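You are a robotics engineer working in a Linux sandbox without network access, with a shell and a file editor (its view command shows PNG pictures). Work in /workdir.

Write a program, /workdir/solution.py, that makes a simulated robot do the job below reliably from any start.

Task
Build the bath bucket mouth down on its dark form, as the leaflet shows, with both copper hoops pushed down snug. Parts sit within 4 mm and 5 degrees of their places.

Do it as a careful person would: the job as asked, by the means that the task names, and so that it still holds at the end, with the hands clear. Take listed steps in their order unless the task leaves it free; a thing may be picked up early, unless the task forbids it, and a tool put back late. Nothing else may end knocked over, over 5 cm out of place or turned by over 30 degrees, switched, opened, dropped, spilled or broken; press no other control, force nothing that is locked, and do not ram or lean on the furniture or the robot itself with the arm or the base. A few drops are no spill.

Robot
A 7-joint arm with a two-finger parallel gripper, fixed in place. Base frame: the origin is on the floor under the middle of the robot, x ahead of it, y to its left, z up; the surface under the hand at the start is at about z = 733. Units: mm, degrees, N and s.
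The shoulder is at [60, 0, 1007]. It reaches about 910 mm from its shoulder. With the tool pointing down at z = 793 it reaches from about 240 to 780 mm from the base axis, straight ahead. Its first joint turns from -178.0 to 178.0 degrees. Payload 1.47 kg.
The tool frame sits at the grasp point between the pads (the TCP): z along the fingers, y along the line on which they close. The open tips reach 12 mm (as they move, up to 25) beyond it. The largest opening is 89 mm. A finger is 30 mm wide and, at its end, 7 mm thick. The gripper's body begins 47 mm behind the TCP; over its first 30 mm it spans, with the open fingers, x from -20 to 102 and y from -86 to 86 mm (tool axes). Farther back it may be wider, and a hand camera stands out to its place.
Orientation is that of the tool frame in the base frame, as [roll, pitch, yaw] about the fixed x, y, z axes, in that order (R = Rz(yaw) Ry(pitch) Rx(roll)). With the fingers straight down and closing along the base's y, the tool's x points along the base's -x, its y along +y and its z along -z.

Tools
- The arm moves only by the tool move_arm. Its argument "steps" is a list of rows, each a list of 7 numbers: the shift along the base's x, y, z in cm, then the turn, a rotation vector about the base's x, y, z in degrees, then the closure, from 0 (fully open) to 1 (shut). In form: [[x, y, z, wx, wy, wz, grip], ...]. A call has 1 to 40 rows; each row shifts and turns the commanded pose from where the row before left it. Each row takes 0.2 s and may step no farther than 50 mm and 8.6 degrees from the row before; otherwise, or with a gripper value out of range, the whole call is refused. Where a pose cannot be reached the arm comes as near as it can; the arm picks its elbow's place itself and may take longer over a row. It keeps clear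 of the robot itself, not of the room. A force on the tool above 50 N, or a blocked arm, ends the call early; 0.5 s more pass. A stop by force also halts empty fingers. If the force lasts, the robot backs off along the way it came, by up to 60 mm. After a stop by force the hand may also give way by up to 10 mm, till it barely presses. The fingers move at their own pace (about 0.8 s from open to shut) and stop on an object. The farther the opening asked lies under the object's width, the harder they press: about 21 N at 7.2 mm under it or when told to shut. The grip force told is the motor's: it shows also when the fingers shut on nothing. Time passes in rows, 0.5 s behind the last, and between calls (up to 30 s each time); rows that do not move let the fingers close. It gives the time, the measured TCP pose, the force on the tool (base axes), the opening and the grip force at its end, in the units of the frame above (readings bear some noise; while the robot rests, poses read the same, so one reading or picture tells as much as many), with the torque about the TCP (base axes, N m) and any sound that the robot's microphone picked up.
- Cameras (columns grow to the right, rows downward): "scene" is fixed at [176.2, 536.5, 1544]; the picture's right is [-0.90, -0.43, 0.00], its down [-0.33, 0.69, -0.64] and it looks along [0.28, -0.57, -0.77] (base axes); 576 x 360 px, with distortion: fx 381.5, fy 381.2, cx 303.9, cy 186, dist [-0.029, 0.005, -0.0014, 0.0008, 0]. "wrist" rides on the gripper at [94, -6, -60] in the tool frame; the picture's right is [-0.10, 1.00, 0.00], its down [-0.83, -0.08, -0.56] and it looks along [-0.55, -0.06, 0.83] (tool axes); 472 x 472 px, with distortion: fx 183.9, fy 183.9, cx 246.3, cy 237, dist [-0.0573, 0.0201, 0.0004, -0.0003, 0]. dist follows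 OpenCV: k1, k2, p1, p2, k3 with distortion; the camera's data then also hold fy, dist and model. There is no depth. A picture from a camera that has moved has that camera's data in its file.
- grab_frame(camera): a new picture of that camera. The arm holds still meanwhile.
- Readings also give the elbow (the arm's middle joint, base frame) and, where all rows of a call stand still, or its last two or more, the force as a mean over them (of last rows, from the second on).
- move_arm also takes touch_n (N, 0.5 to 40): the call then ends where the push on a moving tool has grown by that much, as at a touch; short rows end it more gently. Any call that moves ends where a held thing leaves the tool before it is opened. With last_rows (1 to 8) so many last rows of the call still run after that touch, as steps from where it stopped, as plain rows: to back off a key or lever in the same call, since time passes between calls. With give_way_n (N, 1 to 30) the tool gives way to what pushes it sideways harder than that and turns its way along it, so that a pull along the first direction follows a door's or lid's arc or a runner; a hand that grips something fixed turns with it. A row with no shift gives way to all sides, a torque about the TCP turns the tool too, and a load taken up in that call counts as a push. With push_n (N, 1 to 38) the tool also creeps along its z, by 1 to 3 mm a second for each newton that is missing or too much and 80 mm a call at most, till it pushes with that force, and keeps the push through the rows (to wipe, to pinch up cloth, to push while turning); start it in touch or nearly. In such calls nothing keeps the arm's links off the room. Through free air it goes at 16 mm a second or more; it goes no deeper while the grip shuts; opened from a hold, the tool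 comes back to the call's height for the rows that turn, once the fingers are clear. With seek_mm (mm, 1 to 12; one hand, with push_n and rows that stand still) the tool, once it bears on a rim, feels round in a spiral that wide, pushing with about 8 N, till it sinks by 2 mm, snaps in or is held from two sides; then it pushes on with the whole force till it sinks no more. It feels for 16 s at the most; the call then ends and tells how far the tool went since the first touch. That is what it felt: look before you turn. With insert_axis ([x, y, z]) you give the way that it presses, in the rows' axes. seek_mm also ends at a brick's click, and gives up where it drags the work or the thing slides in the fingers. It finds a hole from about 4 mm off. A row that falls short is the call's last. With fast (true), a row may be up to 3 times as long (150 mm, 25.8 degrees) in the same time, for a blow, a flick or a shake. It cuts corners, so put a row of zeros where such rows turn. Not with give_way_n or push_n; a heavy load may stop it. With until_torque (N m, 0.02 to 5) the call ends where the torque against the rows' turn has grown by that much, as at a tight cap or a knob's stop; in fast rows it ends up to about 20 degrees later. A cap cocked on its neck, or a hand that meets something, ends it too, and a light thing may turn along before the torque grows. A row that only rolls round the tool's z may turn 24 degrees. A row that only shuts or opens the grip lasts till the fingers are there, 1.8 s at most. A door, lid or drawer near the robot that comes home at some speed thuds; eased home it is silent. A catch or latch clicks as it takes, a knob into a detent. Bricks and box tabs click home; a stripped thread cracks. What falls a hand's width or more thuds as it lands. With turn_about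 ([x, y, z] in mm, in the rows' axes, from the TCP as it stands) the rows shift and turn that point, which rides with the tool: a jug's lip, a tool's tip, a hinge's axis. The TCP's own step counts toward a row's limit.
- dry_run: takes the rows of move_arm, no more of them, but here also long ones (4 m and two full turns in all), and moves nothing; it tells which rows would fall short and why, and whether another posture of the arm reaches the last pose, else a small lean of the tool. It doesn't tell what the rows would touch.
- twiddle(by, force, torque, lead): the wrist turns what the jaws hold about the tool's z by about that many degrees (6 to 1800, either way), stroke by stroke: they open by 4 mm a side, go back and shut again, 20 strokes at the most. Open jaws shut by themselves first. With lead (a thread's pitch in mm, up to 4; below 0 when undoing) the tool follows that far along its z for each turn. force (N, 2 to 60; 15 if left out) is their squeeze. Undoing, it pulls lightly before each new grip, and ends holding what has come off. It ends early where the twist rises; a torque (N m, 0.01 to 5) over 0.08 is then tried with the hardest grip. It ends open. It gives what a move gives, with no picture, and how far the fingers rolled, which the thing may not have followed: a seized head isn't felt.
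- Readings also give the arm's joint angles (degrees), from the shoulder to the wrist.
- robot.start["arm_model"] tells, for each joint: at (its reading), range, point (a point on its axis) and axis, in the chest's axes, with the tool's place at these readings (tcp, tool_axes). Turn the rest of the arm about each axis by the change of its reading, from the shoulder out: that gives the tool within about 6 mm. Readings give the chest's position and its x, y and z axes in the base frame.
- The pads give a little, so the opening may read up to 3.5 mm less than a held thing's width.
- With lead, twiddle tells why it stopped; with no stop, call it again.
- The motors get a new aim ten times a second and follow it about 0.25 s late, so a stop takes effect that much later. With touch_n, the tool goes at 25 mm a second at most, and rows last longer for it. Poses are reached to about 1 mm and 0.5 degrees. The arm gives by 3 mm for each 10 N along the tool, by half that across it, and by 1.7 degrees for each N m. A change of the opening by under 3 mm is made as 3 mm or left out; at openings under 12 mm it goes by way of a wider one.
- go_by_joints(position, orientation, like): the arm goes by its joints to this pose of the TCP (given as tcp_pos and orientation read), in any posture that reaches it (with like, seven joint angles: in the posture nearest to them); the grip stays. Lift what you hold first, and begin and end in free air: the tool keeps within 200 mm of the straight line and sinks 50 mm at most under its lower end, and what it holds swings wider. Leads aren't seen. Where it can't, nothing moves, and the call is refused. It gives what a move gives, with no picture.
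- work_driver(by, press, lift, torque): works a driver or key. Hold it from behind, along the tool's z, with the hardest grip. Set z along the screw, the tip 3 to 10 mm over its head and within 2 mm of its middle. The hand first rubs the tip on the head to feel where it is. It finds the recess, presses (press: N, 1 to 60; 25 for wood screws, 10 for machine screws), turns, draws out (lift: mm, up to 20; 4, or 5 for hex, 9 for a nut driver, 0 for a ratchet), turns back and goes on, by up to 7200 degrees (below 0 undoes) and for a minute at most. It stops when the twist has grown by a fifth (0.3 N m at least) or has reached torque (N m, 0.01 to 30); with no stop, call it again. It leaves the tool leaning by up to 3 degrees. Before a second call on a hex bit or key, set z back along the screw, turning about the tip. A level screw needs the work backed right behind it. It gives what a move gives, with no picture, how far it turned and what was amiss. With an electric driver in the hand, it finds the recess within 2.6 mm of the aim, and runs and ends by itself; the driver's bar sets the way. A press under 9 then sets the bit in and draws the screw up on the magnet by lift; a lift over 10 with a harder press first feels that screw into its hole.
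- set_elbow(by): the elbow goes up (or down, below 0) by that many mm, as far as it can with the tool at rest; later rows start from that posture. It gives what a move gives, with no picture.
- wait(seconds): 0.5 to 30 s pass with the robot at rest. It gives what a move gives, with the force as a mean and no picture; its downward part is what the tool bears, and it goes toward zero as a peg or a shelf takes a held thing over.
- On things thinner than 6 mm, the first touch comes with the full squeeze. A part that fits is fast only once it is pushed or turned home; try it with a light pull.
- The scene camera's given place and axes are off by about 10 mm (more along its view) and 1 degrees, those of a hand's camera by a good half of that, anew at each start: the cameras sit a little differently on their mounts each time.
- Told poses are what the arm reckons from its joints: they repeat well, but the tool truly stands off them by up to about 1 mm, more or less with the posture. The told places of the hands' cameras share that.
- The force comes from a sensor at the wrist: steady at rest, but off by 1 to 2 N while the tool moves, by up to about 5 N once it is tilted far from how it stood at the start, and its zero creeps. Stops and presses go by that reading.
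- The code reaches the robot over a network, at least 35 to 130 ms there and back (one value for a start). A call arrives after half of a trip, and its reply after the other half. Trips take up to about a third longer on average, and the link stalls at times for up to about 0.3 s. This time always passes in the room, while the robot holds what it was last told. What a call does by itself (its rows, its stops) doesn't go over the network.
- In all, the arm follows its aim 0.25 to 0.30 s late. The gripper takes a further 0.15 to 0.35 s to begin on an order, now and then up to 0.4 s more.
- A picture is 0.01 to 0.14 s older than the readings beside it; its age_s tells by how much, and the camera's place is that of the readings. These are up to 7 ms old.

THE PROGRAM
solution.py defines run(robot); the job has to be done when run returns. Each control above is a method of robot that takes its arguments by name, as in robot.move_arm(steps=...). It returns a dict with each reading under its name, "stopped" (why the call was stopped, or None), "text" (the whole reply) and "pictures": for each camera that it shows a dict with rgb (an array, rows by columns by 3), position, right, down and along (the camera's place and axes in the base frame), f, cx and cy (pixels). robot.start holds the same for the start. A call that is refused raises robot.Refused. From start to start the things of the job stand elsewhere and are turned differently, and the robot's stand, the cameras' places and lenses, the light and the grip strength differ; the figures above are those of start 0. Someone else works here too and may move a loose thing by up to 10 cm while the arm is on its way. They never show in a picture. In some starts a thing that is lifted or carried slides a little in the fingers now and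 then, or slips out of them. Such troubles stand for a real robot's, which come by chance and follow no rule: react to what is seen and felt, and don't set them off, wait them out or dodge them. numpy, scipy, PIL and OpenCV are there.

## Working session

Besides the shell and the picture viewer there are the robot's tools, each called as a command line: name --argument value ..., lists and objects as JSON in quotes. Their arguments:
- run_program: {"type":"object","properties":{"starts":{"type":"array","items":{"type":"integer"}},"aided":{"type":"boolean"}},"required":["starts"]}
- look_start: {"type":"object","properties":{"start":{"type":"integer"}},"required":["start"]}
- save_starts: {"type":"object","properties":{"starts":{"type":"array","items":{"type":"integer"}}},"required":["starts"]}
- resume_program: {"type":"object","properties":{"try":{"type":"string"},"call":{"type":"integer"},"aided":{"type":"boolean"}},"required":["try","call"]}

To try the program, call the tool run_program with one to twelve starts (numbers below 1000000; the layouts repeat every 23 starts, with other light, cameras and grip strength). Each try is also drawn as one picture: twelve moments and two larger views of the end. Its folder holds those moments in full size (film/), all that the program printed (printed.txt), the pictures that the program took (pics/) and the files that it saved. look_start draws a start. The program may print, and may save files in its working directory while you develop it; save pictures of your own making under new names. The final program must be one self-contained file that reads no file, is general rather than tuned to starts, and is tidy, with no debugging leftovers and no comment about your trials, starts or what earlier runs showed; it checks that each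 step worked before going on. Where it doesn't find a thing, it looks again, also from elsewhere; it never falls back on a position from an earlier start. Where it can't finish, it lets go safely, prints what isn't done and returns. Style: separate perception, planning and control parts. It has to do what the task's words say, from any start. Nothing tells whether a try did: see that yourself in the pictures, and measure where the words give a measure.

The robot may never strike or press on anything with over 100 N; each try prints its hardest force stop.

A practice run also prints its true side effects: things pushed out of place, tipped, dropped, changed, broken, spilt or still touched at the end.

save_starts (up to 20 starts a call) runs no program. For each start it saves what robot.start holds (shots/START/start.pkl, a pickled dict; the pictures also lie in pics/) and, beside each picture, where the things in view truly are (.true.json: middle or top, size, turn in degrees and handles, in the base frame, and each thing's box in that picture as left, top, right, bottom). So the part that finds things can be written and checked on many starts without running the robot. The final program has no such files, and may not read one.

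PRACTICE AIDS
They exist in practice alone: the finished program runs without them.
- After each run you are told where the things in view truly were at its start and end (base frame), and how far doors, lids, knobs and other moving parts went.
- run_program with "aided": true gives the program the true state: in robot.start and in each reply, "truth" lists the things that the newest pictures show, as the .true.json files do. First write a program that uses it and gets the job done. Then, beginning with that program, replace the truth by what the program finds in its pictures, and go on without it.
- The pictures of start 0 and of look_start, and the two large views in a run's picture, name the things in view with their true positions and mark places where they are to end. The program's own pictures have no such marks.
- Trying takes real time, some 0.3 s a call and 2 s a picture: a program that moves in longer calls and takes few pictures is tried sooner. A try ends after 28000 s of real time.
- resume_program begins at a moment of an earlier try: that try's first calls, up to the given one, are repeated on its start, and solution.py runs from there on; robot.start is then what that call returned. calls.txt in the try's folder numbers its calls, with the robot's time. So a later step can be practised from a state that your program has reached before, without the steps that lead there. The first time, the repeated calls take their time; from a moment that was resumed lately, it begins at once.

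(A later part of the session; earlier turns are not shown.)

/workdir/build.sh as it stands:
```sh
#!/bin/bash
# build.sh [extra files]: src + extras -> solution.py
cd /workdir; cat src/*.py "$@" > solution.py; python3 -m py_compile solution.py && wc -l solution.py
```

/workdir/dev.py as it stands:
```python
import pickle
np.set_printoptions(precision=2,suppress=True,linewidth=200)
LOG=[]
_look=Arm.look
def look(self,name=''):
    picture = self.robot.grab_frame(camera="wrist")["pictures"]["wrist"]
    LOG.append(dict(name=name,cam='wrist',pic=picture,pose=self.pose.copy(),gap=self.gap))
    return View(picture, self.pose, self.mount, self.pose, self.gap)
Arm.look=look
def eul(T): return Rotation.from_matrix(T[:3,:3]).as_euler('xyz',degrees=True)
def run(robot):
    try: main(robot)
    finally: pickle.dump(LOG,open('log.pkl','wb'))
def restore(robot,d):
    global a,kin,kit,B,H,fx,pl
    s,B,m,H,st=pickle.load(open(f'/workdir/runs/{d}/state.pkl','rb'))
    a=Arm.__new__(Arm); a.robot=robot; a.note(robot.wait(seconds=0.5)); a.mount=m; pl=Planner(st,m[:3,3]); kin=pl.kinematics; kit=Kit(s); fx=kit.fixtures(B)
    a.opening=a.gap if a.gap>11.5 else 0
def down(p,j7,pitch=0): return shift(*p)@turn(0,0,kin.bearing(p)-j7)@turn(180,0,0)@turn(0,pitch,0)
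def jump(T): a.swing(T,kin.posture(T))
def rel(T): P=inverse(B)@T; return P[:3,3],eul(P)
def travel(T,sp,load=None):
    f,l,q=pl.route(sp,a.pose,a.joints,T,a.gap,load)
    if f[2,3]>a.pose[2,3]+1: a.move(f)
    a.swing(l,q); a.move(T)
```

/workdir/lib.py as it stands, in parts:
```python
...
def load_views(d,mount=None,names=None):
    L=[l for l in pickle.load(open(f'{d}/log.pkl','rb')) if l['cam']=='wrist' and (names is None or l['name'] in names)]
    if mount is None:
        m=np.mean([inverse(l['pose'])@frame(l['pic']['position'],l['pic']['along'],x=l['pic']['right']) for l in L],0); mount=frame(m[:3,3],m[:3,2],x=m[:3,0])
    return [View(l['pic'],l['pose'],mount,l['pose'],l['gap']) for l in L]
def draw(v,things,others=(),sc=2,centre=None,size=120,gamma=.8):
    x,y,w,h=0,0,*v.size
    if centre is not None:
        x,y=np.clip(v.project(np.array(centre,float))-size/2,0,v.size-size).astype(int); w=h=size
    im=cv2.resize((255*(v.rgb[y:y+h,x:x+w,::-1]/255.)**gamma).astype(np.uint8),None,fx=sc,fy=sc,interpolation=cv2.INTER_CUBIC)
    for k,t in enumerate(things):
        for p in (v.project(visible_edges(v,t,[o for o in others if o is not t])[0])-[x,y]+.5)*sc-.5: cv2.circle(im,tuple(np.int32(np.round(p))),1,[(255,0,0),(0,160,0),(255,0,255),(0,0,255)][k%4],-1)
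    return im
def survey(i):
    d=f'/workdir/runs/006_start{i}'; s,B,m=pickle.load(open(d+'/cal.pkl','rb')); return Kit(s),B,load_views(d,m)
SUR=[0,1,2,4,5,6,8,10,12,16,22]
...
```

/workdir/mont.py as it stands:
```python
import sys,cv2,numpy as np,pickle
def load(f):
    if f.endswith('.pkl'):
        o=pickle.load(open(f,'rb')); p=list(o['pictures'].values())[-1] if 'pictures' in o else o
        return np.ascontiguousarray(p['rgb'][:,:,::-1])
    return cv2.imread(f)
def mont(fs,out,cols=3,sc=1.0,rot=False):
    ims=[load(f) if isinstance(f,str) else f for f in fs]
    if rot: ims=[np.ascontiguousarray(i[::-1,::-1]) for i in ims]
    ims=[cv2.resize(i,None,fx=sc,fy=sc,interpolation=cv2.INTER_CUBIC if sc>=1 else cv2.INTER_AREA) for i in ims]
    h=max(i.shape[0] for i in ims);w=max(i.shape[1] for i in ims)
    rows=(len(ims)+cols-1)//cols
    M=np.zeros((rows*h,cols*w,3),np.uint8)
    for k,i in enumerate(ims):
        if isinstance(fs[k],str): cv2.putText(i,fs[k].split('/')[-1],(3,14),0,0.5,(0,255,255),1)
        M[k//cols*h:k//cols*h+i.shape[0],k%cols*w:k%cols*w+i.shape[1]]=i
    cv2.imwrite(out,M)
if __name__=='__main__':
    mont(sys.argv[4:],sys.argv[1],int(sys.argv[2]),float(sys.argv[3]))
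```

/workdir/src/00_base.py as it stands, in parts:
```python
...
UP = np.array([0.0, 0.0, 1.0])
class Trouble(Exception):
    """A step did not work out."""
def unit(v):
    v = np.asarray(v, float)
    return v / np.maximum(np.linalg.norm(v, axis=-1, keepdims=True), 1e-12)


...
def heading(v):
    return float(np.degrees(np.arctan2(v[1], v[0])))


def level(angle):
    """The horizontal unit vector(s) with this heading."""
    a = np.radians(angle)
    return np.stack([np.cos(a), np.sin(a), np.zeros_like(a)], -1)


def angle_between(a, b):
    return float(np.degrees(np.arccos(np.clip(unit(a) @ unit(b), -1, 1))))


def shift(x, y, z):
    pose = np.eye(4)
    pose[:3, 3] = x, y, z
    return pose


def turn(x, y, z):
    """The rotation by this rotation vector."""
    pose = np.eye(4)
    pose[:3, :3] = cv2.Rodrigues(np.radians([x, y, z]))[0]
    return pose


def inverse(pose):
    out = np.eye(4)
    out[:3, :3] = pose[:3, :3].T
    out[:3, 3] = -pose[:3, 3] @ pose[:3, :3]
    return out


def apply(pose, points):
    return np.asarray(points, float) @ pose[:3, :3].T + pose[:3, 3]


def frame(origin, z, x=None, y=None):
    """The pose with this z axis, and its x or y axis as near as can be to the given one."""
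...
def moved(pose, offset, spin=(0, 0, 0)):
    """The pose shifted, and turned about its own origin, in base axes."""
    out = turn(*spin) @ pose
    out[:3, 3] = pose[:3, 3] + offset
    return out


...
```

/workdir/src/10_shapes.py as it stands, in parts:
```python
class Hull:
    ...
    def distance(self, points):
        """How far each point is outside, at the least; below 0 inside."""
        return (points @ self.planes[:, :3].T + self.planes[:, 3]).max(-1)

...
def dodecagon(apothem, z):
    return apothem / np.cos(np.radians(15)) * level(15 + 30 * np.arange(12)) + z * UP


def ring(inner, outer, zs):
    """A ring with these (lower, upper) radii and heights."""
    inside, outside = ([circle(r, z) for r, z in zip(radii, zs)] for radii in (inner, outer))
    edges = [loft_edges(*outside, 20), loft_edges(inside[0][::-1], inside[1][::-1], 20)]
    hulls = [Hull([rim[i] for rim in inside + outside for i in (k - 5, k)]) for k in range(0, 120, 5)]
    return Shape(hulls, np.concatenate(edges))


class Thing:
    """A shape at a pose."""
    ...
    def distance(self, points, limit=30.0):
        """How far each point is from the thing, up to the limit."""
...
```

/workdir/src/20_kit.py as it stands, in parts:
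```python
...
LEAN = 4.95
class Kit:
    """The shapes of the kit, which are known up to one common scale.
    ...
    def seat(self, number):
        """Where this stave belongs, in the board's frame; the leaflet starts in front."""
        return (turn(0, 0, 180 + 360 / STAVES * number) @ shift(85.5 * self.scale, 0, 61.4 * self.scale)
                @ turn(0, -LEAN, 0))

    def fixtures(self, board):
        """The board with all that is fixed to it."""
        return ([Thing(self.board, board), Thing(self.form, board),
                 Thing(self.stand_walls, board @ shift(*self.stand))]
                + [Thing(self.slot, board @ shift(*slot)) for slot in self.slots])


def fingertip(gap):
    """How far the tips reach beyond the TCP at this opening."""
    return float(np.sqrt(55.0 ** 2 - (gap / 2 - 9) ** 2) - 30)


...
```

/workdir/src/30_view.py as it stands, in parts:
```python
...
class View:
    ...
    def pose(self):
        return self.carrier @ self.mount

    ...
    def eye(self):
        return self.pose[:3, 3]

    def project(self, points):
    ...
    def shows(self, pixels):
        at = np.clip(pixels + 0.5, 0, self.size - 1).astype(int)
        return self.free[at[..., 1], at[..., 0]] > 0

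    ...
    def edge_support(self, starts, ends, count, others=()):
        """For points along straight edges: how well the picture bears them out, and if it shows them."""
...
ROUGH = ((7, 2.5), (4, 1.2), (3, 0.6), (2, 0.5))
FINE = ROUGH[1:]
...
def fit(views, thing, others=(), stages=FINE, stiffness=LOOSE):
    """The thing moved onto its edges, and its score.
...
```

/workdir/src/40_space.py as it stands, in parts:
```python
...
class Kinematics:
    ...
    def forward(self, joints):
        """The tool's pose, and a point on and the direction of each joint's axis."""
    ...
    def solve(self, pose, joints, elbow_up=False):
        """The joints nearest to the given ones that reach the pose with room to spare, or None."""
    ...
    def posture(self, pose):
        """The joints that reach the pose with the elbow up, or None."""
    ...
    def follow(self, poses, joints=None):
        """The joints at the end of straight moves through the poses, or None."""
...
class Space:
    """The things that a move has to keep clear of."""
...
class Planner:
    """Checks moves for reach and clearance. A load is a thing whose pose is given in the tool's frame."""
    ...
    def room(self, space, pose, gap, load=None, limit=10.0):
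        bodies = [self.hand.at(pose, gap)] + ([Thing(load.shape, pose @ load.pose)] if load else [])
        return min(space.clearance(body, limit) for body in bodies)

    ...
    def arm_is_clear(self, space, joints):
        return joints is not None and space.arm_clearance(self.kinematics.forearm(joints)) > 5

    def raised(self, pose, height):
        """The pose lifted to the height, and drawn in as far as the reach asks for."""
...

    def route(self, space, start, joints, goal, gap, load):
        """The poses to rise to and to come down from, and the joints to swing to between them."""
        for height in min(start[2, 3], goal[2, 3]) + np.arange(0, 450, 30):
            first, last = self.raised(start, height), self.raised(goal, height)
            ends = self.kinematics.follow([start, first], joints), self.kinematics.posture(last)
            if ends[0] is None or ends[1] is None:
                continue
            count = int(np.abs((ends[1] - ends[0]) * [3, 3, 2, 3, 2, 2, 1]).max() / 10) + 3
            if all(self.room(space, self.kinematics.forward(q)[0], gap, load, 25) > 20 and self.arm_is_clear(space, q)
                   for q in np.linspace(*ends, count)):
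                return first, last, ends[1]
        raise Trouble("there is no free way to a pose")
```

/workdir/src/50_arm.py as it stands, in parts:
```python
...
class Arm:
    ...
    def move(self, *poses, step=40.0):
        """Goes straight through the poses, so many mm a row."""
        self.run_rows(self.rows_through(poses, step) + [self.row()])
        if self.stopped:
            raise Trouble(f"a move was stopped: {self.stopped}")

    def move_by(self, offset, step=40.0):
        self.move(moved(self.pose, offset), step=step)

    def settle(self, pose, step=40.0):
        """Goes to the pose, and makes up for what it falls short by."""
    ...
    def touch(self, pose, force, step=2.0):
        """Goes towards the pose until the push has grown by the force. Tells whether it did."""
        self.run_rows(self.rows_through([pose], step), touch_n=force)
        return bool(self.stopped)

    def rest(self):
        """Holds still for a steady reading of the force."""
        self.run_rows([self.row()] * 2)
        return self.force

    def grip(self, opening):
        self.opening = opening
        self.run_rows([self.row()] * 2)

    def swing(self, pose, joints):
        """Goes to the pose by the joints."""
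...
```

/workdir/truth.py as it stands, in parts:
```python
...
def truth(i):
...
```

```bash
cd /workdir && python3 - <<'E'
s=open('src/40_space.py').read()
i=s.index("    def route(")
s=s[:i]+'''    def stops(self, start, goal):
        """The joints at which a swing has to stop over so that the tool does not sag on its way."""
        first, middle, last = (self.kinematics.forward(q)[0] for q in (start, (start + goal) / 2, goal))
        sag = (first[:3, 3] + last[:3, 3]) / 2 - middle[:3, 3]
        if sag[2] < 40 and np.linalg.norm(sag) < 170:
            return [goal]
        joints = self.kinematics.solve(moved(middle, max(sag[2], 0) * UP), (start + goal) / 2)
        joints = (start + goal) / 2 if joints is None else joints
        return self.stops(start, joints) + self.stops(joints, goal)

    def swing_is_clear(self, space, start, goal, gap, load):
        count = int(np.abs((goal - start) * [3, 3, 2, 3, 2, 2, 1]).max() / 10) + 3
        return all(self.room(space, self.kinematics.forward(joints)[0], gap, load, 25) > 20
                   and self.arm_is_clear(space, joints) for joints in np.linspace(start, goal, count))

    def route(self, space, start, joints, goal, gap, load):
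        """The pose to rise to, and the joints to swing through from there to above the goal."""
        for height in min(start[2, 3], goal[2, 3]) + np.arange(0, 450, 30):
            first, last = self.raised(start, height), self.raised(goal, height)
            ends = self.kinematics.follow([start, first], joints), self.kinematics.posture(last)
            if ends[0] is not None and ends[1] is not None:
                stops = self.stops(*ends)
                if all(self.swing_is_clear(space, *leg, gap, load) for leg in zip([ends[0]] + stops, stops)):
                    return first, stops
        raise Trouble("there is no free way to a pose")


'''
open('src/40_space.py','w').write(s)
s=open('dev.py').read()
s=s.replace("f,l,q=pl.route","f,qs=pl.route").replace("    a.swing(l,q); a.move(T)","    for q in qs: a.swing(kin.forward(q)[0],q)\n    a.move(T)")
open('dev.py','w').write(s)
E
./build.sh dev.py e2.py
```

```text
868 solution.py
```

resume_program --try "008_start12" --call 41

```text
start 12: the program ran to its end; ended at 87 s after 33 calls; force stops 0; side effects: none; picture: runs/012_start12/film.png
truly, at the start (base frame, mm): bucket bottom middle [182.0, 502.0, 826.0], turned -135.0 degrees; bucket stave middle [374.0, 546.0, 798.0], turned 135.0 degrees; bucket stave middle [346.0, 574.0, 798.0], turned 135.0 degrees; bucket stave middle [318.0, 602.0, 798.0], turned 135.0 degrees; bucket stave middle [317.0, 711.0, 746.0], turned -91.0 degrees; bucket stave middle [263.0, 658.0, 798.0], turned 135.0 degrees; bucket stave middle [235.0, 686.0, 798.0], turned 135.0 degrees; bucket stave middle [610.0, 310.0, 798.0], turned -45.0 degrees; bucket stave middle [637.0, 282.0, 798.0], turned -45.0 degrees; bucket stave middle [665.0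, 254.0, 798.0], turned -45.0 degrees; bucket stave middle [693.0, 226.0, 798.0], turned -45.0 degrees; bucket stave middle [721.0, 198.0, 798.0], turned -45.0 degrees; bucket stave middle [748.0, 170.0, 798.0], turned -45.0 degrees; large copper hoop middle [167.0, 520.0, 754.0], turned 63.0 degrees; small copper hoop middle [501.0, 94.0, 754.0], turned 34.0 degrees; bucket form middle [415.0, 352.0, 790.0], turned -45.0 degrees
truly, at the end (base frame, mm): bucket bottom middle [415.0, 351.0, 839.0], turned -105.0 degrees; bucket stave middle [374.0, 546.0, 798.0], turned 135.0 degrees; bucket stave middle [346.0, 574.0, 798.0], turned 135.0 degrees; bucket stave middle [318.0, 602.0, 798.0], turned 135.0 degrees; bucket stave middle [317.0, 711.0, 746.0], turned -91.0 degrees; bucket stave middle [263.0, 658.0, 798.0], turned 135.0 degrees; bucket stave middle [235.0, 686.0, 798.0], turned 135.0 degrees; bucket stave middle [610.0, 310.0, 798.0], turned -45.0 degrees; bucket stave middle [637.0, 282.0, 798.0], turned -45.0 degrees; bucket stave middle [665.0, 254.0, 798.0], turned -45.0 degrees; bucket stave middle [693.0, 226.0, 798.0], turned -45.0 degrees; large copper hoop middle [167.0, 520.0, 754.0], turned 63.0 degrees; small copper hoop middle [501.0, 94.0, 754.0], turned 34.0 degrees; bucket form middle [415.0, 352.0, 790.0], turned -45.0 degrees; bucket work board middle [401.0, 338.0, 757.0], turned -45.0 degrees; bath bucket leaflet middle [701.0, 469.0, 875.0], turned -48.0 degrees
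inhand 0.7732004635198979 [-0.05 -0.22 -0.08] [-0.2   0.21 -0.04] [ 0.1 -0.1 -0.9]
[ 0.2  0.  -0.7]
20.1
laid 0.8623699688649517 [-12.79  20.4   92.69] [-0.16  0.45 30.01]
[-0.12 -0.08 -0.51] [ 0.1  -0.03  0.18]
final 0.8086695803246278 [-0.81 -0.26 92.49] [-0.08 -0.18  0.19]
```

```bash
cd /workdir && cat > e3.py <<'E'
def main(robot):
    global B
    restore(robot,'008_start12'); depth=12
    st=[Thing(kit.stave,B@shift(*s)@shift(0,-np.sign(s[1])*4.7,51.3)@turn(0,0,90*np.sign(s[1]))@turn(0,-6.7,0)) for k,s in enumerate(kit.slots) if k!=9]
    done=[Thing(kit.bottom,B@shift(0,0,kit.deck+kit.bottom_thickness/2))]
    a.grip(24)
    for n in range(11):
        t=st.pop(0); sp=Space(fx+st+done+[t])
        sg=1 if n<6 else -1
        L=frame([0,0,kit.stave_length/2-depth+fingertip(10)],-UP,x=[0,sg,0])
        if kin.posture(B@kit.seat(n)@L) is None: L=L@turn(0,0,180); print('flip')
        G=t.pose@L
        travel(moved(G,40*UP+t.pose[:3,0]*[40,40,0]),sp); V=[a.look('pre')]
        a.move(G@shift(0,0,-22)); V.append(a.look('pre'))
        t,sc=fit(V,t,fx[1:]+st,ROUGH); G=t.pose@L
        a.settle(G); a.grip(0); f1=a.force; a.move(G@shift(0,0,-30),step=15)
        Hs=inverse(L); S=B@kit.seat(n); P=S@L; out=unit(S[:3,0]*[1,1,0]); up=S[:3,2]
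        travel(moved(P,up*50+out*12),Space(fx+st+done),Thing(kit.stave,Hs)); v=a.look('held')
        h,s2=fit([v],Thing(kit.stave,a.pose@Hs),(),ROUGH,(0.3,0.3,0.3,0.3,3,3)); f0=a.force
        a.move(moved(P,up*11+out*6)); a.settle(moved(P,up*11),3); f2=a.force-f0
        hit=a.touch(moved(P,-up*2),4,2); dz=(inverse(S)@a.pose@Hs)[:3,3]; f3=a.rest()-f0
        a.grip(24); a.move(a.pose@shift(0,0,-30)); V=[a.look('placed')]
        a.move_by(out*50+20*UP); V.append(a.look('placed'))
        p,s3=fit(V,Thing(kit.stave,S),fx[1:]+done,ROUGH); done.append(p); D=inverse(S)@p.pose
        print(n,round(sc,2),f1,'hand',round(s2,2),(inverse(v.carrier@Hs)@h.pose)[:3,3].round(1),'F',f2,hit,dz.round(1),f3,'seat',round(s3,2),D[:3,3].round(1),eul(D).round(1))
E
./build.sh dev.py e3.py
```

```text
875 solution.py
```

resume_program --try "012_start12" --call 74

```text
start 12: the program ran to its end; ended at 365 s after 257 calls; force stops 0; side effects: none; picture: runs/013_start12/film.png
truly, at the start (base frame, mm): bucket bottom middle [182.0, 502.0, 826.0], turned -135.0 degrees; bucket stave middle [374.0, 546.0, 798.0], turned 135.0 degrees; bucket stave middle [346.0, 574.0, 798.0], turned 135.0 degrees; bucket stave middle [318.0, 602.0, 798.0], turned 135.0 degrees; bucket stave middle [317.0, 711.0, 746.0], turned -91.0 degrees; bucket stave middle [263.0, 658.0, 798.0], turned 135.0 degrees; bucket stave middle [235.0, 686.0, 798.0], turned 135.0 degrees; bucket stave middle [610.0, 310.0, 798.0], turned -45.0 degrees; bucket stave middle [637.0, 282.0, 798.0], turned -45.0 degrees; bucket stave middle [665.0, 254.0, 798.0], turned -45.0 degrees; bucket stave middle [693.0, 226.0, 798.0], turned -45.0 degrees; bucket stave middle [721.0, 198.0, 798.0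], turned -45.0 degrees; bucket stave middle [748.0, 170.0, 798.0], turned -45.0 degrees; large copper hoop middle [167.0, 520.0, 754.0], turned 63.0 degrees; small copper hoop middle [501.0, 94.0, 754.0], turned 34.0 degrees; bucket form middle [415.0, 352.0, 790.0], turned -45.0 degrees
truly, at the end (base frame, mm): bucket bottom middle [415.0, 351.0, 839.0], turned -105.0 degrees; bucket stave middle [478.0, 414.0, 810.0], turned 45.0 degrees; bucket stave middle [438.0, 437.0, 810.0], turned 75.0 degrees; bucket stave middle [393.0, 438.0, 810.0], turned 105.0 degrees; bucket stave middle [317.0, 712.0, 746.0], turned -91.0 degrees; bucket stave middle [353.0, 416.0, 810.0], turned 135.0 degrees; bucket stave middle [329.0, 376.0, 810.0], turned 165.0 degrees; bucket stave middle [352.0, 288.0, 810.0], turned -135.0 degrees; bucket stave middle [392.0, 266.0, 810.0], turned -105.0 degrees; bucket stave middle [437.0, 266.0, 810.0], turned -76.0 degrees; bucket stave middle [477.0, 288.0, 810.0], turned -45.0 degrees; bucket stave middle [501.0, 329.0, 810.0], turned -15.0 degrees; large copper hoop middle [167.0, 520.0, 754.0], turned 63.0 degrees; small copper hoop middle [501.0, 94.0, 754.0], turned 34.0 degrees; bucket form middle [415.0, 352.0, 790.0], turned -45.0 degrees; bucket work board middle [401.0, 338.0, 757.0], turned -45.0 degrees
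0 0.78 [-0.4 -0.3 -0.3] hand 0.72 [0.3 0.7 0.2] F [-1.8 -0.7  0.5] True [-0.4  0.5  0.4] [-1.2 -2.2  1.3] seat 0.76 [1.  1.8 0.3] [ 0.1 -0.8  0. ]
1 0.77 [-0.2  0.   0.2] hand 0.74 [ 0.1  0.9 -0.2] F [-0.5 -1.   0.1] True [ 0.  -0.2  0.7] [-0.5 -0.3  0.1] seat 0.66 [ 0.8  0.4 -0.4] [ 0.1 -0.3  1.2]
2 0.76 [-0.1 -0.4  0.3] hand 0.69 [-0.6  0.3 -0.9] F [ 0.7 -2.6 -0.7] True [0.1 0.2 3.1] [-0.2  0.1  0.4] seat 0.69 [ 0.5 -0.1  0.1] [ 0.4  0.2 -0.1]
3 0.77 [-0.3 -0.2  0.2] hand 0.73 [ 0.2 -0.1 -0.3] F [ 0.8 -0.4  0.1] True [ 0.2 -0.2  0.2] [ 2.  -0.9  0.4] seat 0.73 [ 0.6 -0.1  0.2] [-0.   0.2  0.3]
4 0.79 [-0.4 -0.1  0.3] hand 0.78 [0.  0.3 0. ] F [1.8 0.  0.9] False [-0.2 -0.2  0.3] [ 2.1 -0.9  4. ] seat 0.74 [0.6 0.2 0.1] [-0.   0.3  0.1]
5 0.72 [-0.4  0.   0.6] hand 0.77 [ 0.   0.6 -0.3] F [ 1.3  0.8 -0.1] True [ 0.7 -0.2  0.7] [ 1.6 -0.1 -0.1] seat 0.74 [ 0.6  1.4 -0.3] [0.2 0.  0.4]
6 0.7 [0.  0.1 0.6] hand 0.73 [0.1 0.2 0.3] F [ 0.5 -0.1  0. ] False [ 0.3 -1.   0.4] [0.5 0.3 3.2] seat 0.72 [ 0.4 -0.5  0.2] [-0.4  0.   0.2]
7 0.67 [ 0.  -0.1  0.4] hand 0.44 [-2.6 -0.9 -2. ] F [ 0.1  0.9 -0.4] True [ 0.  -0.1  8.3] [-0.2  0.7  0.1] seat 0.77 [ 0.1  0.7 -0.5] [-0.3 -0.1  0.3]
8 0.73 [-0.5  0.   0.4] hand 0.71 [ 0.2 -0.4  1.7] F [-0.6  2.2  0. ] True [-0.2  0.5  5.4] [-1.   2.9  0.9] seat 0.81 [ 0.5  2.1 -0.7] [-0.   0.  -0.2]
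9 0.68 [-0.4  0.3  0.3] hand 0.69 [-0.1 -0.1  0. ] F [-1.4  2.7  0. ] True [0.1 0.1 0.6] [-0.8  1.9  0.6] seat 0.78 [ 0.1  1.4 -0.4] [-0.  -0.8 -0.3]
10 0.72 [0.  0.2 0.3] hand 0.67 [ 0.2 -0.7  0.9] F [-0.8  0.1  0.2] True [-0.1 -0.8 -0.4] [-0.7  0.   0.6] seat 0.75 [ 0.2  0.1 -0.7] [-0.   0.1  0.3]
```

```bash
cd /workdir && python3 - <<'E'
from lib import *
s,B,m,H,st=pickle.load(open('runs/008_start12/state.pkl','rb'));kit=Kit(s)
V=load_views('runs/013_start12',m)
n=len(V);print(n)
ims=[draw(V[k],[],sc=2,centre=apply(V[k].carrier,(0,0,70)),size=260) for k in (2,7*5+2,8*5+2,10*5+2,10*5+3,10*5+4)]
mont(ims,'v/a.png',3,0.85)
E
```

```text
55
```

View /workdir/v/a.png

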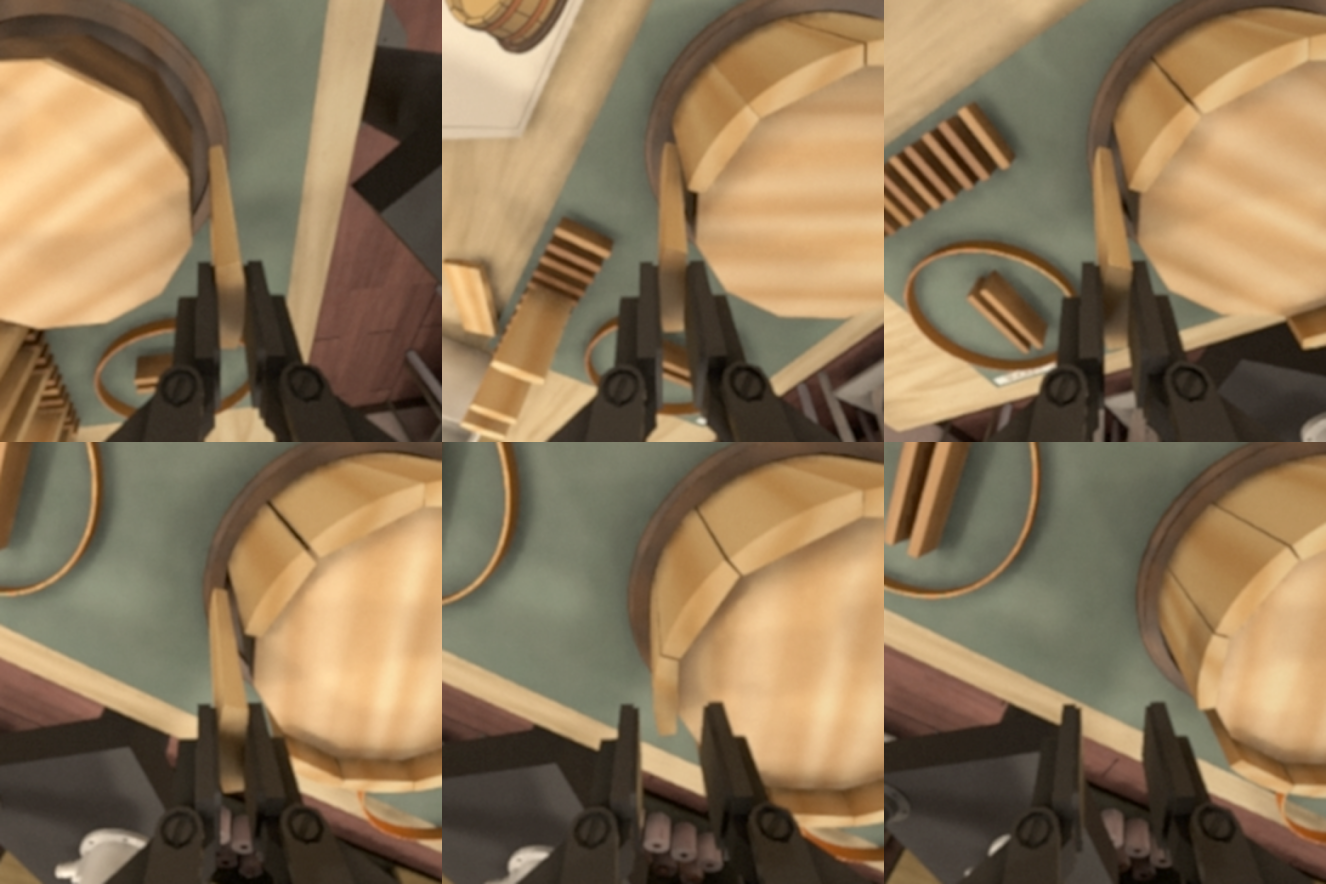

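```bash
cd /workdir
cat > src/32_lines.py <<'E'
# ======================================================================================
# Perception: straight edges in space
# ======================================================================================


def picture_lines(view, floor):
    """The straight edges in a picture, each as the two rays to its ends."""
    finder = cv2.createLineSegmentDetector(cv2.LSD_REFINE_STD, 0.8, 0.6, 0.9)
    found = [finder.detect(np.uint8(np.clip(layer, 0, 255)))[0]
             for layer in (view.colour[..., 0], view.colour[..., 1:].sum(2) + 60)]
    ends = np.vstack([np.zeros((0, 2, 2))] + [lines.reshape(-1, 2, 2) for lines in found if lines is not None])
    ends = ends[(np.linalg.norm(ends[:, 1] - ends[:, 0], axis=1) > 14) & view.shows(ends.mean(1))]
    rays = view.rays(ends) if len(ends) else np.zeros((0, 2, 3))
    return rays[(rays[..., 2] < (floor - view.eye[2]) / 650).all(1)]


def line_support(views, starts, ends, count=6):
    """Per view and line: how well the view bears the line out, and how much of it the view shows."""
    return np.mean([view.edge_support(starts, ends, count) for view in views], -1).swapaxes(0, 1)


def find_lines(views, floor, ceiling):
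    """The straight edges between two heights that several views agree on, the surest first."""
    rays = [picture_lines(view, floor) for view in views]
    eyes = np.vstack([np.tile(view.eye, (len(own), 1)) for view, own in zip(views, rays)])
    every = np.vstack(rays)
    normals = unit(np.cross(every[:, 0], every[:, 1]))
    middles, spans = unit(every.sum(1)), unit(every[:, 1] - every[:, 0])
    halves = (every[:, 1] * spans).sum(1) / (every[:, 1] * middles).sum(1)
    lines, scores = [], []
    for view, own in zip(views, rays):
        aside = ((eyes - view.eye) * normals).sum(1)
        depths = aside / (own @ normals.T + 1e-9)
        heights = view.eye[2] + depths * own[..., 2:]
        mine, theirs = np.nonzero(((heights > floor) & (heights < ceiling)).all(1) & (np.abs(aside) > 45))
        ends = view.eye + depths[mine, :, theirs, None] * own[mine]
        seen = ends - eyes[theirs, None]
        low, high = np.sort((seen * spans[theirs, None]).sum(2) / (seen * middles[theirs, None]).sum(2), 1).T
        half = halves[theirs]
        overlap = np.minimum(high, half) - np.maximum(low, -half)
        alike = overlap > 0.55 * (np.maximum(high, half) - np.minimum(low, -half))
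        mine, ends = mine[alike], ends[alike]
        support, shown = line_support(views, ends[:, 0], ends[:, 1], 8)
        score = (support ** 2).sum(0) / (shown.sum(0) + 3)
        for line in np.unique(mine):
            best = np.argmax(score * (mine == line))
            lines.append(ends[best])
            scores.append(score[best])
    order = np.argsort(scores)[::-1]
    return np.reshape(lines, (-1, 2, 3))[order], np.array(scores)[order]


E
cat > t.py <<'E'
from lib import *
ims=[]
for i in (0,22,1,8):
    kit,B,V=survey(i); t0=time.time()
    L,S=find_lines(V,B[2,3]-14,B[2,3]+125); print(i,len(L),time.time()-t0,np.histogram(S,np.arange(0,1,.1))[0])
    im=np.zeros((500,1000,3),np.uint8)
    for l,s in zip(apply(inverse(B),L)[::-1],S[::-1]):
        if s<0.22: continue
        c=cv2.applyColorMap(np.uint8([[np.clip((l[:,2].mean()+14)/130*255,0,255)]]),cv2.COLORMAP_TURBO)[0,0]
        cv2.line(im,*[(int(580-p[1]),int(300-p[0])) for p in l],tuple(int(x) for x in c),1,cv2.LINE_AA)
    ims.append(im)
mont(ims,'v/a.png',2,0.75)
E
python3 t.py
```

```text
0 5679 3.4575462341308594 [1426 1984 1130  610  328  170   31    0    0]
22 6414 3.4566612243652344 [1494 2091 1454  875  377  111   12    0    0]
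1 5765 3.086127519607544 [1395 1905 1255  723  351  120   16    0    0]
8 5495 3.0448708534240723 [1242 1963 1203  709  303   72    3    0    0]
```

View /workdir/v/a.png

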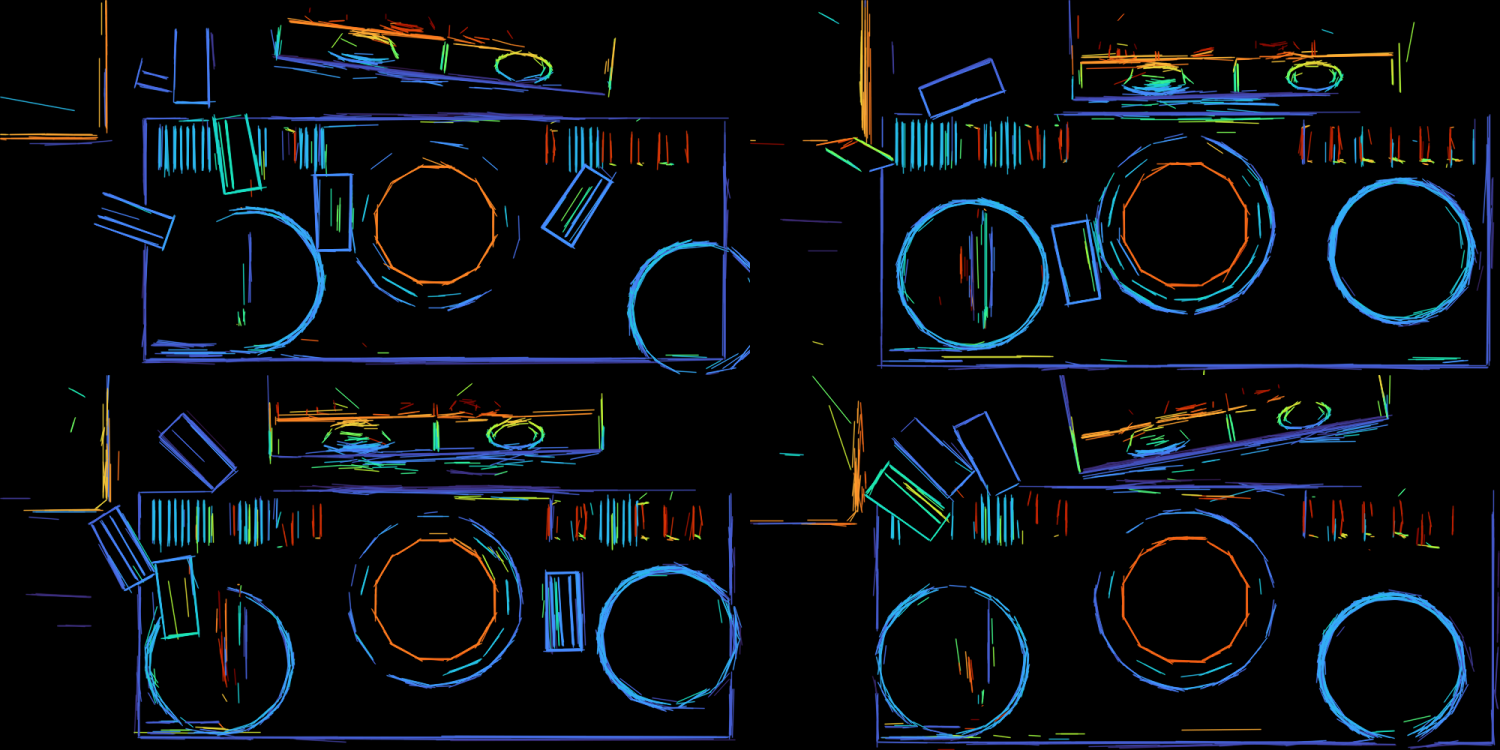

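```bash
cd /workdir && python3 - <<'E'
s=open('src/32_lines.py').read()
i=s.index("    order = np.argsort(scores)[::-1]")
s=s[:i]+'''    order = np.argsort(scores)[::-1][:np.count_nonzero(np.greater(scores, 0.16))]
    lines, scores = np.reshape(lines, (-1, 2, 3))[order], np.array(scores)[order]
    keep = np.ones(len(lines), bool)
    for k, line in enumerate(lines):
        if keep[k]:
            keep[k + 1:] &= line_distance(line, lines[k + 1:]).max(1, initial=0) > 3
    return lines[keep], scores[keep]


def line_distance(line, points):
    along = line[1] - line[0]
    share = np.clip((points - line[0]) @ along / (along @ along), 0, 1)
    return np.linalg.norm(points - line[0] - share[..., None] * along, axis=-1)


def apart_from(lines, things, gap):
    """Which lines do not lie wholly on one of the things."""
    points = np.linspace(lines[:, 0], lines[:, 1], 3, axis=1).reshape(-1, 3)
    return np.all([thing.distance(points, gap).reshape(-1, 3).max(1) >= gap for thing in things], 0)


'''
open('src/32_lines.py','w').write(s)
E
cat > src/33_parts.py <<'E'
# ======================================================================================
# Perception: the parts
# ======================================================================================


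def nearest_views(views, point, count=7):
    showing = [view for view in views if view.shows(view.project(point))] or views
    return sorted(showing, key=lambda view: np.linalg.norm(view.eye - point))[:count]


def separation(a, b, limit=10.0):
    """The room between two things, up to the limit; below 0 where they overlap."""
    if np.linalg.norm(a.centre - b.centre) > a.shape.radius + b.shape.radius + limit:
        return limit
    return min(p.distance(apply(q.pose, q.shape.edges[:, 0]), limit).min() for p, q in ((a, b), (b, a)))


def swing_outline(views, line, outline, centres):
    """Swings a flat outline round a line, from each of these centres (along it, away from it).

    Gives the best support that the views lend it, and its frame there: x along the line.
    """
    base = frame(line.mean(0), line[1] - line[0], x=(0.3, 0.5, 0.8))
    along, away = base[:3, 2], level(np.arange(0, 360, 4.0)) @ base[:3, :3].T
    flat = np.add(outline, np.reshape(centres, (-1, 1, 1, 2)))
    corners = base[:3, 3] + flat[..., :1] * along + flat[..., 1:] * away[:, None]
    support, shown = line_support(nearest_views(views, base[:3, 3]), corners, np.roll(corners, 1, 2), 3)
    score = np.sqrt(support.sum(0) / (shown.sum(0) + 1)).mean(-1)
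    k, n = np.unravel_index(score.argmax(), score.shape)
    return score[k, n], frame(corners[k, n].mean(0), np.cross(along, away[n]), x=along)


def stave_guesses(views, lines, kit):
    """Scored poses of staves that have one of the lines as an edge."""
    half_length, half_width = kit.stave_length / 2, 22.0 * kit.scale
    oblong = np.array([(-1, -1), (1, -1), (1, 1), (-1, 1)]) * (half_length, half_width)
    for line in lines:
        half = np.linalg.norm(line[1] - line[0]) / 2
        if 22 < half < half_length + 8:
            centres = [(sign * (half_length - half), half_width + more) for sign in (-1, 1) for more in (-1, 1)]
            score, pose = swing_outline(views, line, oblong, centres)
            yield score, frame(pose[:3, 3], pose[:3, 0], x=pose[:3, 2])
        if 14 < half < half_width + 5:
            score, pose = swing_outline(views, line, oblong[:, ::-1], [(aside, half_length) for aside in (-3, 0, 3)])
            yield score, frame(pose[:3, 3], pose[:3, 1], x=pose[:3, 2])


def bottom_guesses(views, lines, kit):
    outline = dodecagon(kit.bottom_apothem, 0)[:, :2]
    for line in lines:
        if 28 < np.linalg.norm(line[1] - line[0]) < 50:
            yield swing_outline(views, line, outline, [(0, kit.bottom_apothem)])


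def hoop_guesses(lines, kit):
    """Scored poses of level circles that many of the lines are chords of."""
    radius, chords = kit.hoop_radii.mean(), (lines[:, 1] - lines[:, 0]) * (1, 1, 0)
    lengths = np.minimum(np.linalg.norm(chords, axis=1, keepdims=True), radius)
    inward = np.cross(UP, unit(chords)) * np.sqrt(radius ** 2 - lengths ** 2 / 12)
    centres = np.vstack([lines.mean(1) + inward, lines.mean(1) - inward])
    sectors = np.degrees(np.arctan2(*np.vstack([inward, -inward]).T[:2])) // 10
    for centre in centres:
        near = np.linalg.norm((centres - centre) * (1, 1, 0.5), axis=1) < 9
        yield len(set(sectors[near])) / 36, shift(*centres[near].mean(0) - 3 * UP)


def best_guesses(guesses, least, count, apart):
    """The best poses that differ from each other."""
    chosen = []
    for score, pose in sorted(guesses, key=lambda guess: -guess[0]):
        if score > least and all(np.linalg.norm(pose[:3, 3] - other[:3, 3]) > apart for other in chosen):
            chosen.append(pose)
    return chosen[:count]


def best_fit(views, things, others, stages=ROUGH):
    views = nearest_views(views, things[0].centre)
    return max((fit(views, thing, others, stages) for thing in things), key=lambda found: found[1])


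def turned_over(stave):
    """The stave in the four ways in which it may fill its place."""
    return [Thing(stave.shape, stave.pose @ turn(*spin)) for spin in np.vstack([np.zeros(3), 180 * np.eye(3)])]


def find_staves(views, lines, kit, board, others):
    """Staves and their scores, the surest first."""
    poses = best_guesses(stave_guesses(views, lines, kit), 0.5, 60, 8)
    poses = [moved(pose, -3 * UP * abs(pose[2, 0])) for pose in poses]
    poses += [board @ kit.in_slot(slot, np.sign(slot[1])) for slot in kit.slots]
    fits = sorted((best_fit(views, [Thing(kit.stave, pose)], others) for pose in poses), key=lambda f: -f[1])
    staves = []
    for stave, score in fits:
        if score > 0.3 and all(np.linalg.norm(stave.centre - other.centre) > 9 for other in staves):
            stave, score = best_fit(views, turned_over(stave), others + staves)
            DBG.append((stave,score,min(separation(stave, other) for other in others + staves)))
            if score > 0.42 and min(separation(stave, other) for other in others + staves) > -3:
                staves.append(stave)
    return [best_fit(views, turned_over(stave), others + [other for other in staves if other is not stave], FINE)
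            for stave in staves]


E
python3 - <<'E'
s=open('/workdir/src/20_kit.py').read()
s=s.replace("85.5 * self.scale","86.0 * self.scale")
s=s.replace('''    def fixtures(self''','''    def in_slot(self, slot, side):
        """A stave that stands in this slot with its round face to the left (1) or right (-1)."""
        return shift(*slot) @ turn(0, 0, 90 * side) @ turn(0, -LEAN, 0) @ shift(0, 0, self.stave_length / 2)

    def fixtures(self''')
open('/workdir/src/20_kit.py','w').write(s)
E
cat > t.py <<'E'
import lib
from lib import *
def one(i):
    lib.DBG=[]; out=[]
    kit,B,V=survey(i); t0=time.time(); T=truth(i); fx=kit.fixtures(B)
    def near(t,name): 
        c=[x for x in T if name in x['name']]
        if not c: return -1,0
        x=min(c,key=lambda x:np.linalg.norm(x['centre']-t.centre)); return round(float(np.linalg.norm(x['centre']-t.centre)),1),x['tilt']
    L,S=find_lines(V,B[2,3]-14,B[2,3]+175); t1=time.time()
    L=L[apart_from(L,fx,3)]
    hs=[]
    for p in best_guesses(hoop_guesses(L,kit),0.2,4,30):
        r=[best_fit(V,[Thing(h,p)],fx[1:]) for h in kit.hoops]; k=int(r[1][1]>r[0][1]); out.append(f'H{k} {r[0][1]:.2f}/{r[1][1]:.2f} {near(r[k][0],["large","small"][k])[0]}')
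        if r[k][1]>0.45 and len(hs)<2 and separation(r[k][0],fx[1])>-1: hs.append(r[k][0])
    r=sorted([best_fit(V,[Thing(kit.bottom,p@shift(0,0,z)) for z in (-4,4)],fx[1:]) for p in best_guesses(bottom_guesses(V,L,kit),0.3,6,8)],key=lambda f:-f[1])
    out.append('B '+str([(round(s,2),near(t,'bottom')[0]) for t,s in r])); t2=time.time()
    ot=fx+hs+[r[0][0]]
    L=L[apart_from(L,ot,3)&(L[:,:,2].max(1)<B[2,3]+125)]
    st=find_staves(V,L,kit,B,ot)
    return f'{i} n={len(L)} t={t1-t0:.1f},{t2-t1:.1f},{time.time()-t2:.1f} '+' '.join(out)+'\n   '+str(len(st))+' '+' '.join(f'{s:.2f}:{near(t,"stave")[0]}:{near(t,"stave")[1]}/{angle_between((t.pose@turn(0,LEAN,0))[:3,2],UP):.0f}' for t,s in st)
from multiprocessing import Pool
for r in Pool(2).imap(one,SUR): print(r)
E
python3 t.py
```

```text
0 n=1657 t=4.6,6.1,16.8 H0 0.48/0.30 1.6 H1 0.42/0.59 1.3 B [(0.78, 1.1), (0.56, 264.4), (0.36, 600.4), (0.31, 609.8), (0.26, 262.5), (0.23, 325.8)]
   14 0.77:1.3:2/2 0.74:1.2:2/2 0.88:0.3:85/85 0.70:0.8:92/92 0.73:0.8:2/1 0.66:1.0:2/2 0.70:1.2:95/95 0.63:1.4:2/2 0.62:1.3:2/1 0.66:1.0:88/88 0.72:0.7:85/85 0.47:118.0:2/92 0.48:155.5:2/90 0.46:157.2:2/89
1 n=1900 t=4.2,6.7,17.8 H1 0.48/0.67 2.8 H0 0.51/0.33 3.1 H1 0.31/0.34 293.8 B [(0.6, 271.8), (0.43, 346.0), (0.36, 328.4), (0.31, 326.5), (0.26, 365.6), (0.25, 299.4)]
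   18 0.83:2.0:71/71 0.78:1.7:2/2 0.80:1.7:95/95 0.75:2.0:2/2 0.80:1.8:2/2 0.74:1.8:2/2 0.72:1.6:2/2 0.74:1.6:2/2 0.68:1.7:2/1 0.70:0.9:95/95 0.69:2.0:100/100 0.51:137.3:2/92 0.50:212.3:100/80 0.54:126.5:2/90 0.51:130.1:2/90 0.45:192.9:2/88 0.45:147.9:2/93 0.75:1.8:2/2
2 n=2062 t=5.6,7.7,21.7 H0 0.60/0.42 2.1 H1 0.51/0.68 2.1 H1 0.44/0.46 343.4 H1 0.36/0.36 385.0 B [(0.83, 1.2), (0.63, 269.8), (0.45, 579.1), (0.28, 537.4), (0.28, 548.6), (0.25, 412.9)]
   19 0.82:1.8:73/72 0.83:2.2:2/2 0.84:2.3:2/2 0.78:1.4:2/2 0.77:2.1:2/1 0.76:2.0:2/2 0.77:1.9:2/2 0.77:1.7:3/3 0.75:2.1:2/2 0.74:1.4:95/95 0.80:1.1:95/95 0.60:230.3:2/92 0.58:175.3:2/93 0.77:2.5:95/95 0.51:253.1:2/92 0.58:200.9:2/86 0.56:186.9:2/88 0.45:260.0:73/6 0.43:316.1:73/91
4 n=2146 t=5.9,8.5,20.6 H1 0.52/0.72 1.6 H0 0.54/0.40 2.1 H1 0.30/0.31 306.4 B [(0.85, 0.5), (0.43, 278.2), (0.37, 415.3), (0.36, 442.7), (0.32, 402.8), (0.31, 740.6)]
   22 0.83:0.8:2/2 0.78:0.9:1/1 0.81:0.5:2/1 0.79:0.6:2/1 0.81:0.5:2/2 0.81:0.3:2/2 0.81:0.3:2/2 0.79:0.8:2/2 0.74:0.9:85/85 0.78:0.7:85/85 0.84:0.5:3/3 0.49:185.0:85/88 0.52:162.7:1/90 0.52:180.0:1/90 0.48:166.5:1/87 0.48:176.9:2/88 0.45:111.1:85/90 0.49:151.7:2/90 0.77:0.3:3/3 0.44:146.2:85/87 0.42:170.2:85/88 0.47:292.3:2/92
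5 n=1963 t=5.6,7.7,18.9 H1 0.50/0.71 1.7 H0 0.56/0.39 1.7 H0 0.30/0.30 267.3 H1 0.33/0.33 337.8 B [(0.88, 1.3), (0.88, 1.3), (0.39, 543.7), (0.37, 362.5), (0.36, 363.9), (0.36, 354.6)]
   18 0.83:1.2:2/2 0.79:1.2:0/0 0.77:1.5:2/2 0.78:1.9:54/53 0.81:1.6:2/2 0.80:1.3:2/2 0.73:1.6:2/2 0.75:1.2:2/2 0.75:1.5:2/2 0.76:1.3:95/95 0.77:1.9:3/3 0.81:1.8:95/95 0.53:136.2:3/86 0.56:94.4:3/87 0.45:149.2:2/92 0.48:156.3:2/87 0.44:182.5:95/92 0.48:242.6:54/88
6 n=1869 t=5.4,7.0,17.0 H0 0.54/0.37 1.3 H1 0.49/0.65 0.6 H0 0.32/0.23 263.0 B [(0.36, 376.5), (0.36, 156.4), (0.34, 351.3), (0.3, 223.0), (0.29, 371.2), (0.24, 350.4)]
   16 0.80:0.9:79/79 0.78:1.1:2/2 0.76:1.1:2/2 0.73:0.9:2/1 0.75:1.3:2/1 0.71:1.3:2/1 0.70:1.3:2/2 0.75:1.4:2/1 0.70:1.7:95/95 0.74:0.6:92/91 0.54:272.9:92/88 0.56:112.1:2/91 0.46:123.4:2/31 0.74:1.1:95/95 0.43:172.6:2/86 0.45:64.4:2/90
8 n=1679 t=4.3,6.9,16.1 H0 0.49/0.33 2.5 H1 0.47/0.65 2.0 H0 0.30/0.25 315.2 B [(0.8, 0.9), (0.28, 348.7), (0.28, 351.6), (0.27, 355.2), (0.27, 400.3), (0.19, 355.7)]
   14 0.77:1.1:85/85 0.70:0.8:2/2 0.69:1.0:2/1 0.67:0.9:2/2 0.68:1.3:2/2 0.64:1.0:2/2 0.61:0.7:2/2 0.56:1.0:2/2 0.60:1.1:100/99 0.52:246.6:85/88 0.47:192.1:2/91 0.47:155.9:2/86 0.44:140.4:85/87 0.60:1.2:90/90
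10 n=2093 t=5.8,8.9,19.8 H1 0.53/0.75 1.4 H0 0.58/0.42 1.8 H0 0.37/0.34 296.2 B [(0.85, 0.3), (0.85, 0.3), (0.64, 278.8), (0.31, 202.7), (0.3, 257.1), (0.29, 198.0)]
   19 0.82:0.7:2/2 0.81:0.6:2/2 0.78:0.3:2/2 0.78:0.3:2/2 0.74:0.3:2/2 0.75:0.8:2/2 0.75:0.6:2/2 0.78:0.3:2/1 0.77:0.3:2/2 0.74:1.3:85/85 0.71:0.6:2/2 0.58:163.1:2/91 0.67:1.3:84/84 0.55:137.4:2/89 0.49:232.5:2/94 0.53:163.1:2/87 0.45:278.1:2/172 0.51:189.9:84/149 0.47:148.2:2/89
12 n=1683 t=4.5,7.1,18.6 H0 0.53/0.37 2.6 H1 0.43/0.61 1.4 H0 0.30/0.24 302.5 B [(0.86, 0.6), (0.86, 0.6), (0.56, 278.6), (0.4, 618.9), (0.26, 211.8), (0.24, 486.9)]
   14 0.79:0.4:2/2 0.75:0.5:2/2 0.73:0.5:2/2 0.73:0.5:2/2 0.72:0.8:2/2 0.70:0.7:2/2 0.68:0.2:2/2 0.69:0.7:2/2 0.71:0.7:2/2 0.70:0.7:2/1 0.67:0.2:2/2 0.66:0.2:92/92 0.45:254.4:2/88 0.48:135.8:2/89
16 n=1681 t=4.5,6.4,16.2 H0 0.55/0.40 1.7 H1 0.45/0.65 0.6 H0 0.27/0.27 338.5 B [(0.85, 1.4), (0.35, 405.5), (0.31, 464.1), (0.29, 475.2), (0.28, 458.3), (0.28, 175.0)]
   21 0.79:1.7:2/1 0.76:2.1:2/2 0.76:2.1:2/2 0.77:1.7:85/85 0.74:1.7:2/2 0.76:1.8:2/2 0.75:1.8:2/2 0.76:1.8:2/2 0.75:1.3:2/2 0.73:2.5:85/86 0.73:1.2:95/95 0.66:3.2:100/90 0.53:151.1:85/118 0.51:247.3:85/88 0.49:209.2:2/88 0.52:138.4:85/86 0.50:134.9:2/88 0.45:229.9:85/87 0.52:143.6:2/89 0.57:131.0:85/87 0.44:138.1:100/93
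22 n=1947 t=5.4,7.8,18.1 H1 0.50/0.72 2.9 H0 0.56/0.38 3.7 H0 0.34/0.28 288.2 H1 0.35/0.43 271.2 B [(0.81, 1.9), (0.57, 277.4), (0.32, 411.4), (0.3, 438.3), (0.24, 180.2), (0.24, 177.5)]
   18 0.81:1.9:2/2 0.82:1.8:2/2 0.77:1.8:2/2 0.78:1.8:2/2 0.74:1.5:2/2 0.76:2.1:2/1 0.72:2.4:30/30 0.73:1.9:2/2 0.70:2.0:2/1 0.72:1.6:2/2 0.77:1.7:95/95 0.53:129.4:2/91 0.75:1.5:92/92 0.56:211.7:92/91 0.49:109.4:2/89 0.48:181.5:2/93 0.44:147.7:30/76 0.43:322.9:95/93
```

```bash
cd /workdir && cat > t2.py <<'E'
from lib import *
# hoop dimensions
res=[]
for i in (1,4,10,12,22):
    kit,B,V=survey(i); T=truth(i); fx=kit.fixtures(B); s=kit.scale
    for x in T:
        if 'hoop' not in x['name']: continue
        k=int('small' in x['name']); pose=shift(*x['centre']); vs=nearest_views(V,pose[:3,3],9)
        bot=[Thing(kit.bottom,shift(*y['centre'])@turn(0,0,heading(B[:3,0]))@turn(90,0,0)) for y in T if 'bottom' in y['name']]
        def ev(p):
            r,w,h=p; zs=np.array([-.5,.5])*h*s; rr=r*s-zs*np.tan(np.radians(LEAN))
            t,sc=fit(vs,Thing(ring(rr-w*s/2,rr+w*s/2,zs),pose),fx[1:2]+bot,ROUGH); return sc,t
        p=np.array([[93.7,89.5][k],2.6,15.2]); best,t=ev(p); pose=t.pose
        for st in (.8,.4,.2):
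            for it in range(2):
              for j in range(3):
                for sg in (1,-1):
                    while True:
                        q=p.copy(); q[j]+=sg*st; sc,t2=ev(q)
                        if sc<=best: break
                        p,best,t=q,sc,t2
        print(i,k,p,round(best,2),(t.centre[2]-B[2,3])/s,x['size'][0]/s)
E
python3 t2.py
```

```text
1 0 [93.9  2.6 15.6] 0.61 9.054546662561915 191.00301088138735
1 1 [90.1  3.4 15.4] 0.72 8.23418093269505 183.08578763241792
4 0 [94.5  3.  16. ] 0.75 7.66334016936984 190.91635001999106
4 1 [90.1  3.  15.6] 0.76 7.707445925299536 183.24132087345876
10 0 [94.5  3.2 16. ] 0.76 7.576528700729956 191.58597823078563
10 1 [90.1  3.  16. ] 0.79 7.627557306419599 182.92128574798627
12 0 [94.3  4.  13.2] 0.7 8.822302100233678 191.70683403722836
12 1 [90.1  3.8 14.8] 0.65 8.271461609400763 182.99288703553617
22 0 [94.5  2.6 17. ] 0.73 7.342200515091357 191.05035907969136
22 1 [90.1  2.8 16.2] 0.76 7.269414950433361 182.3662518487963
```

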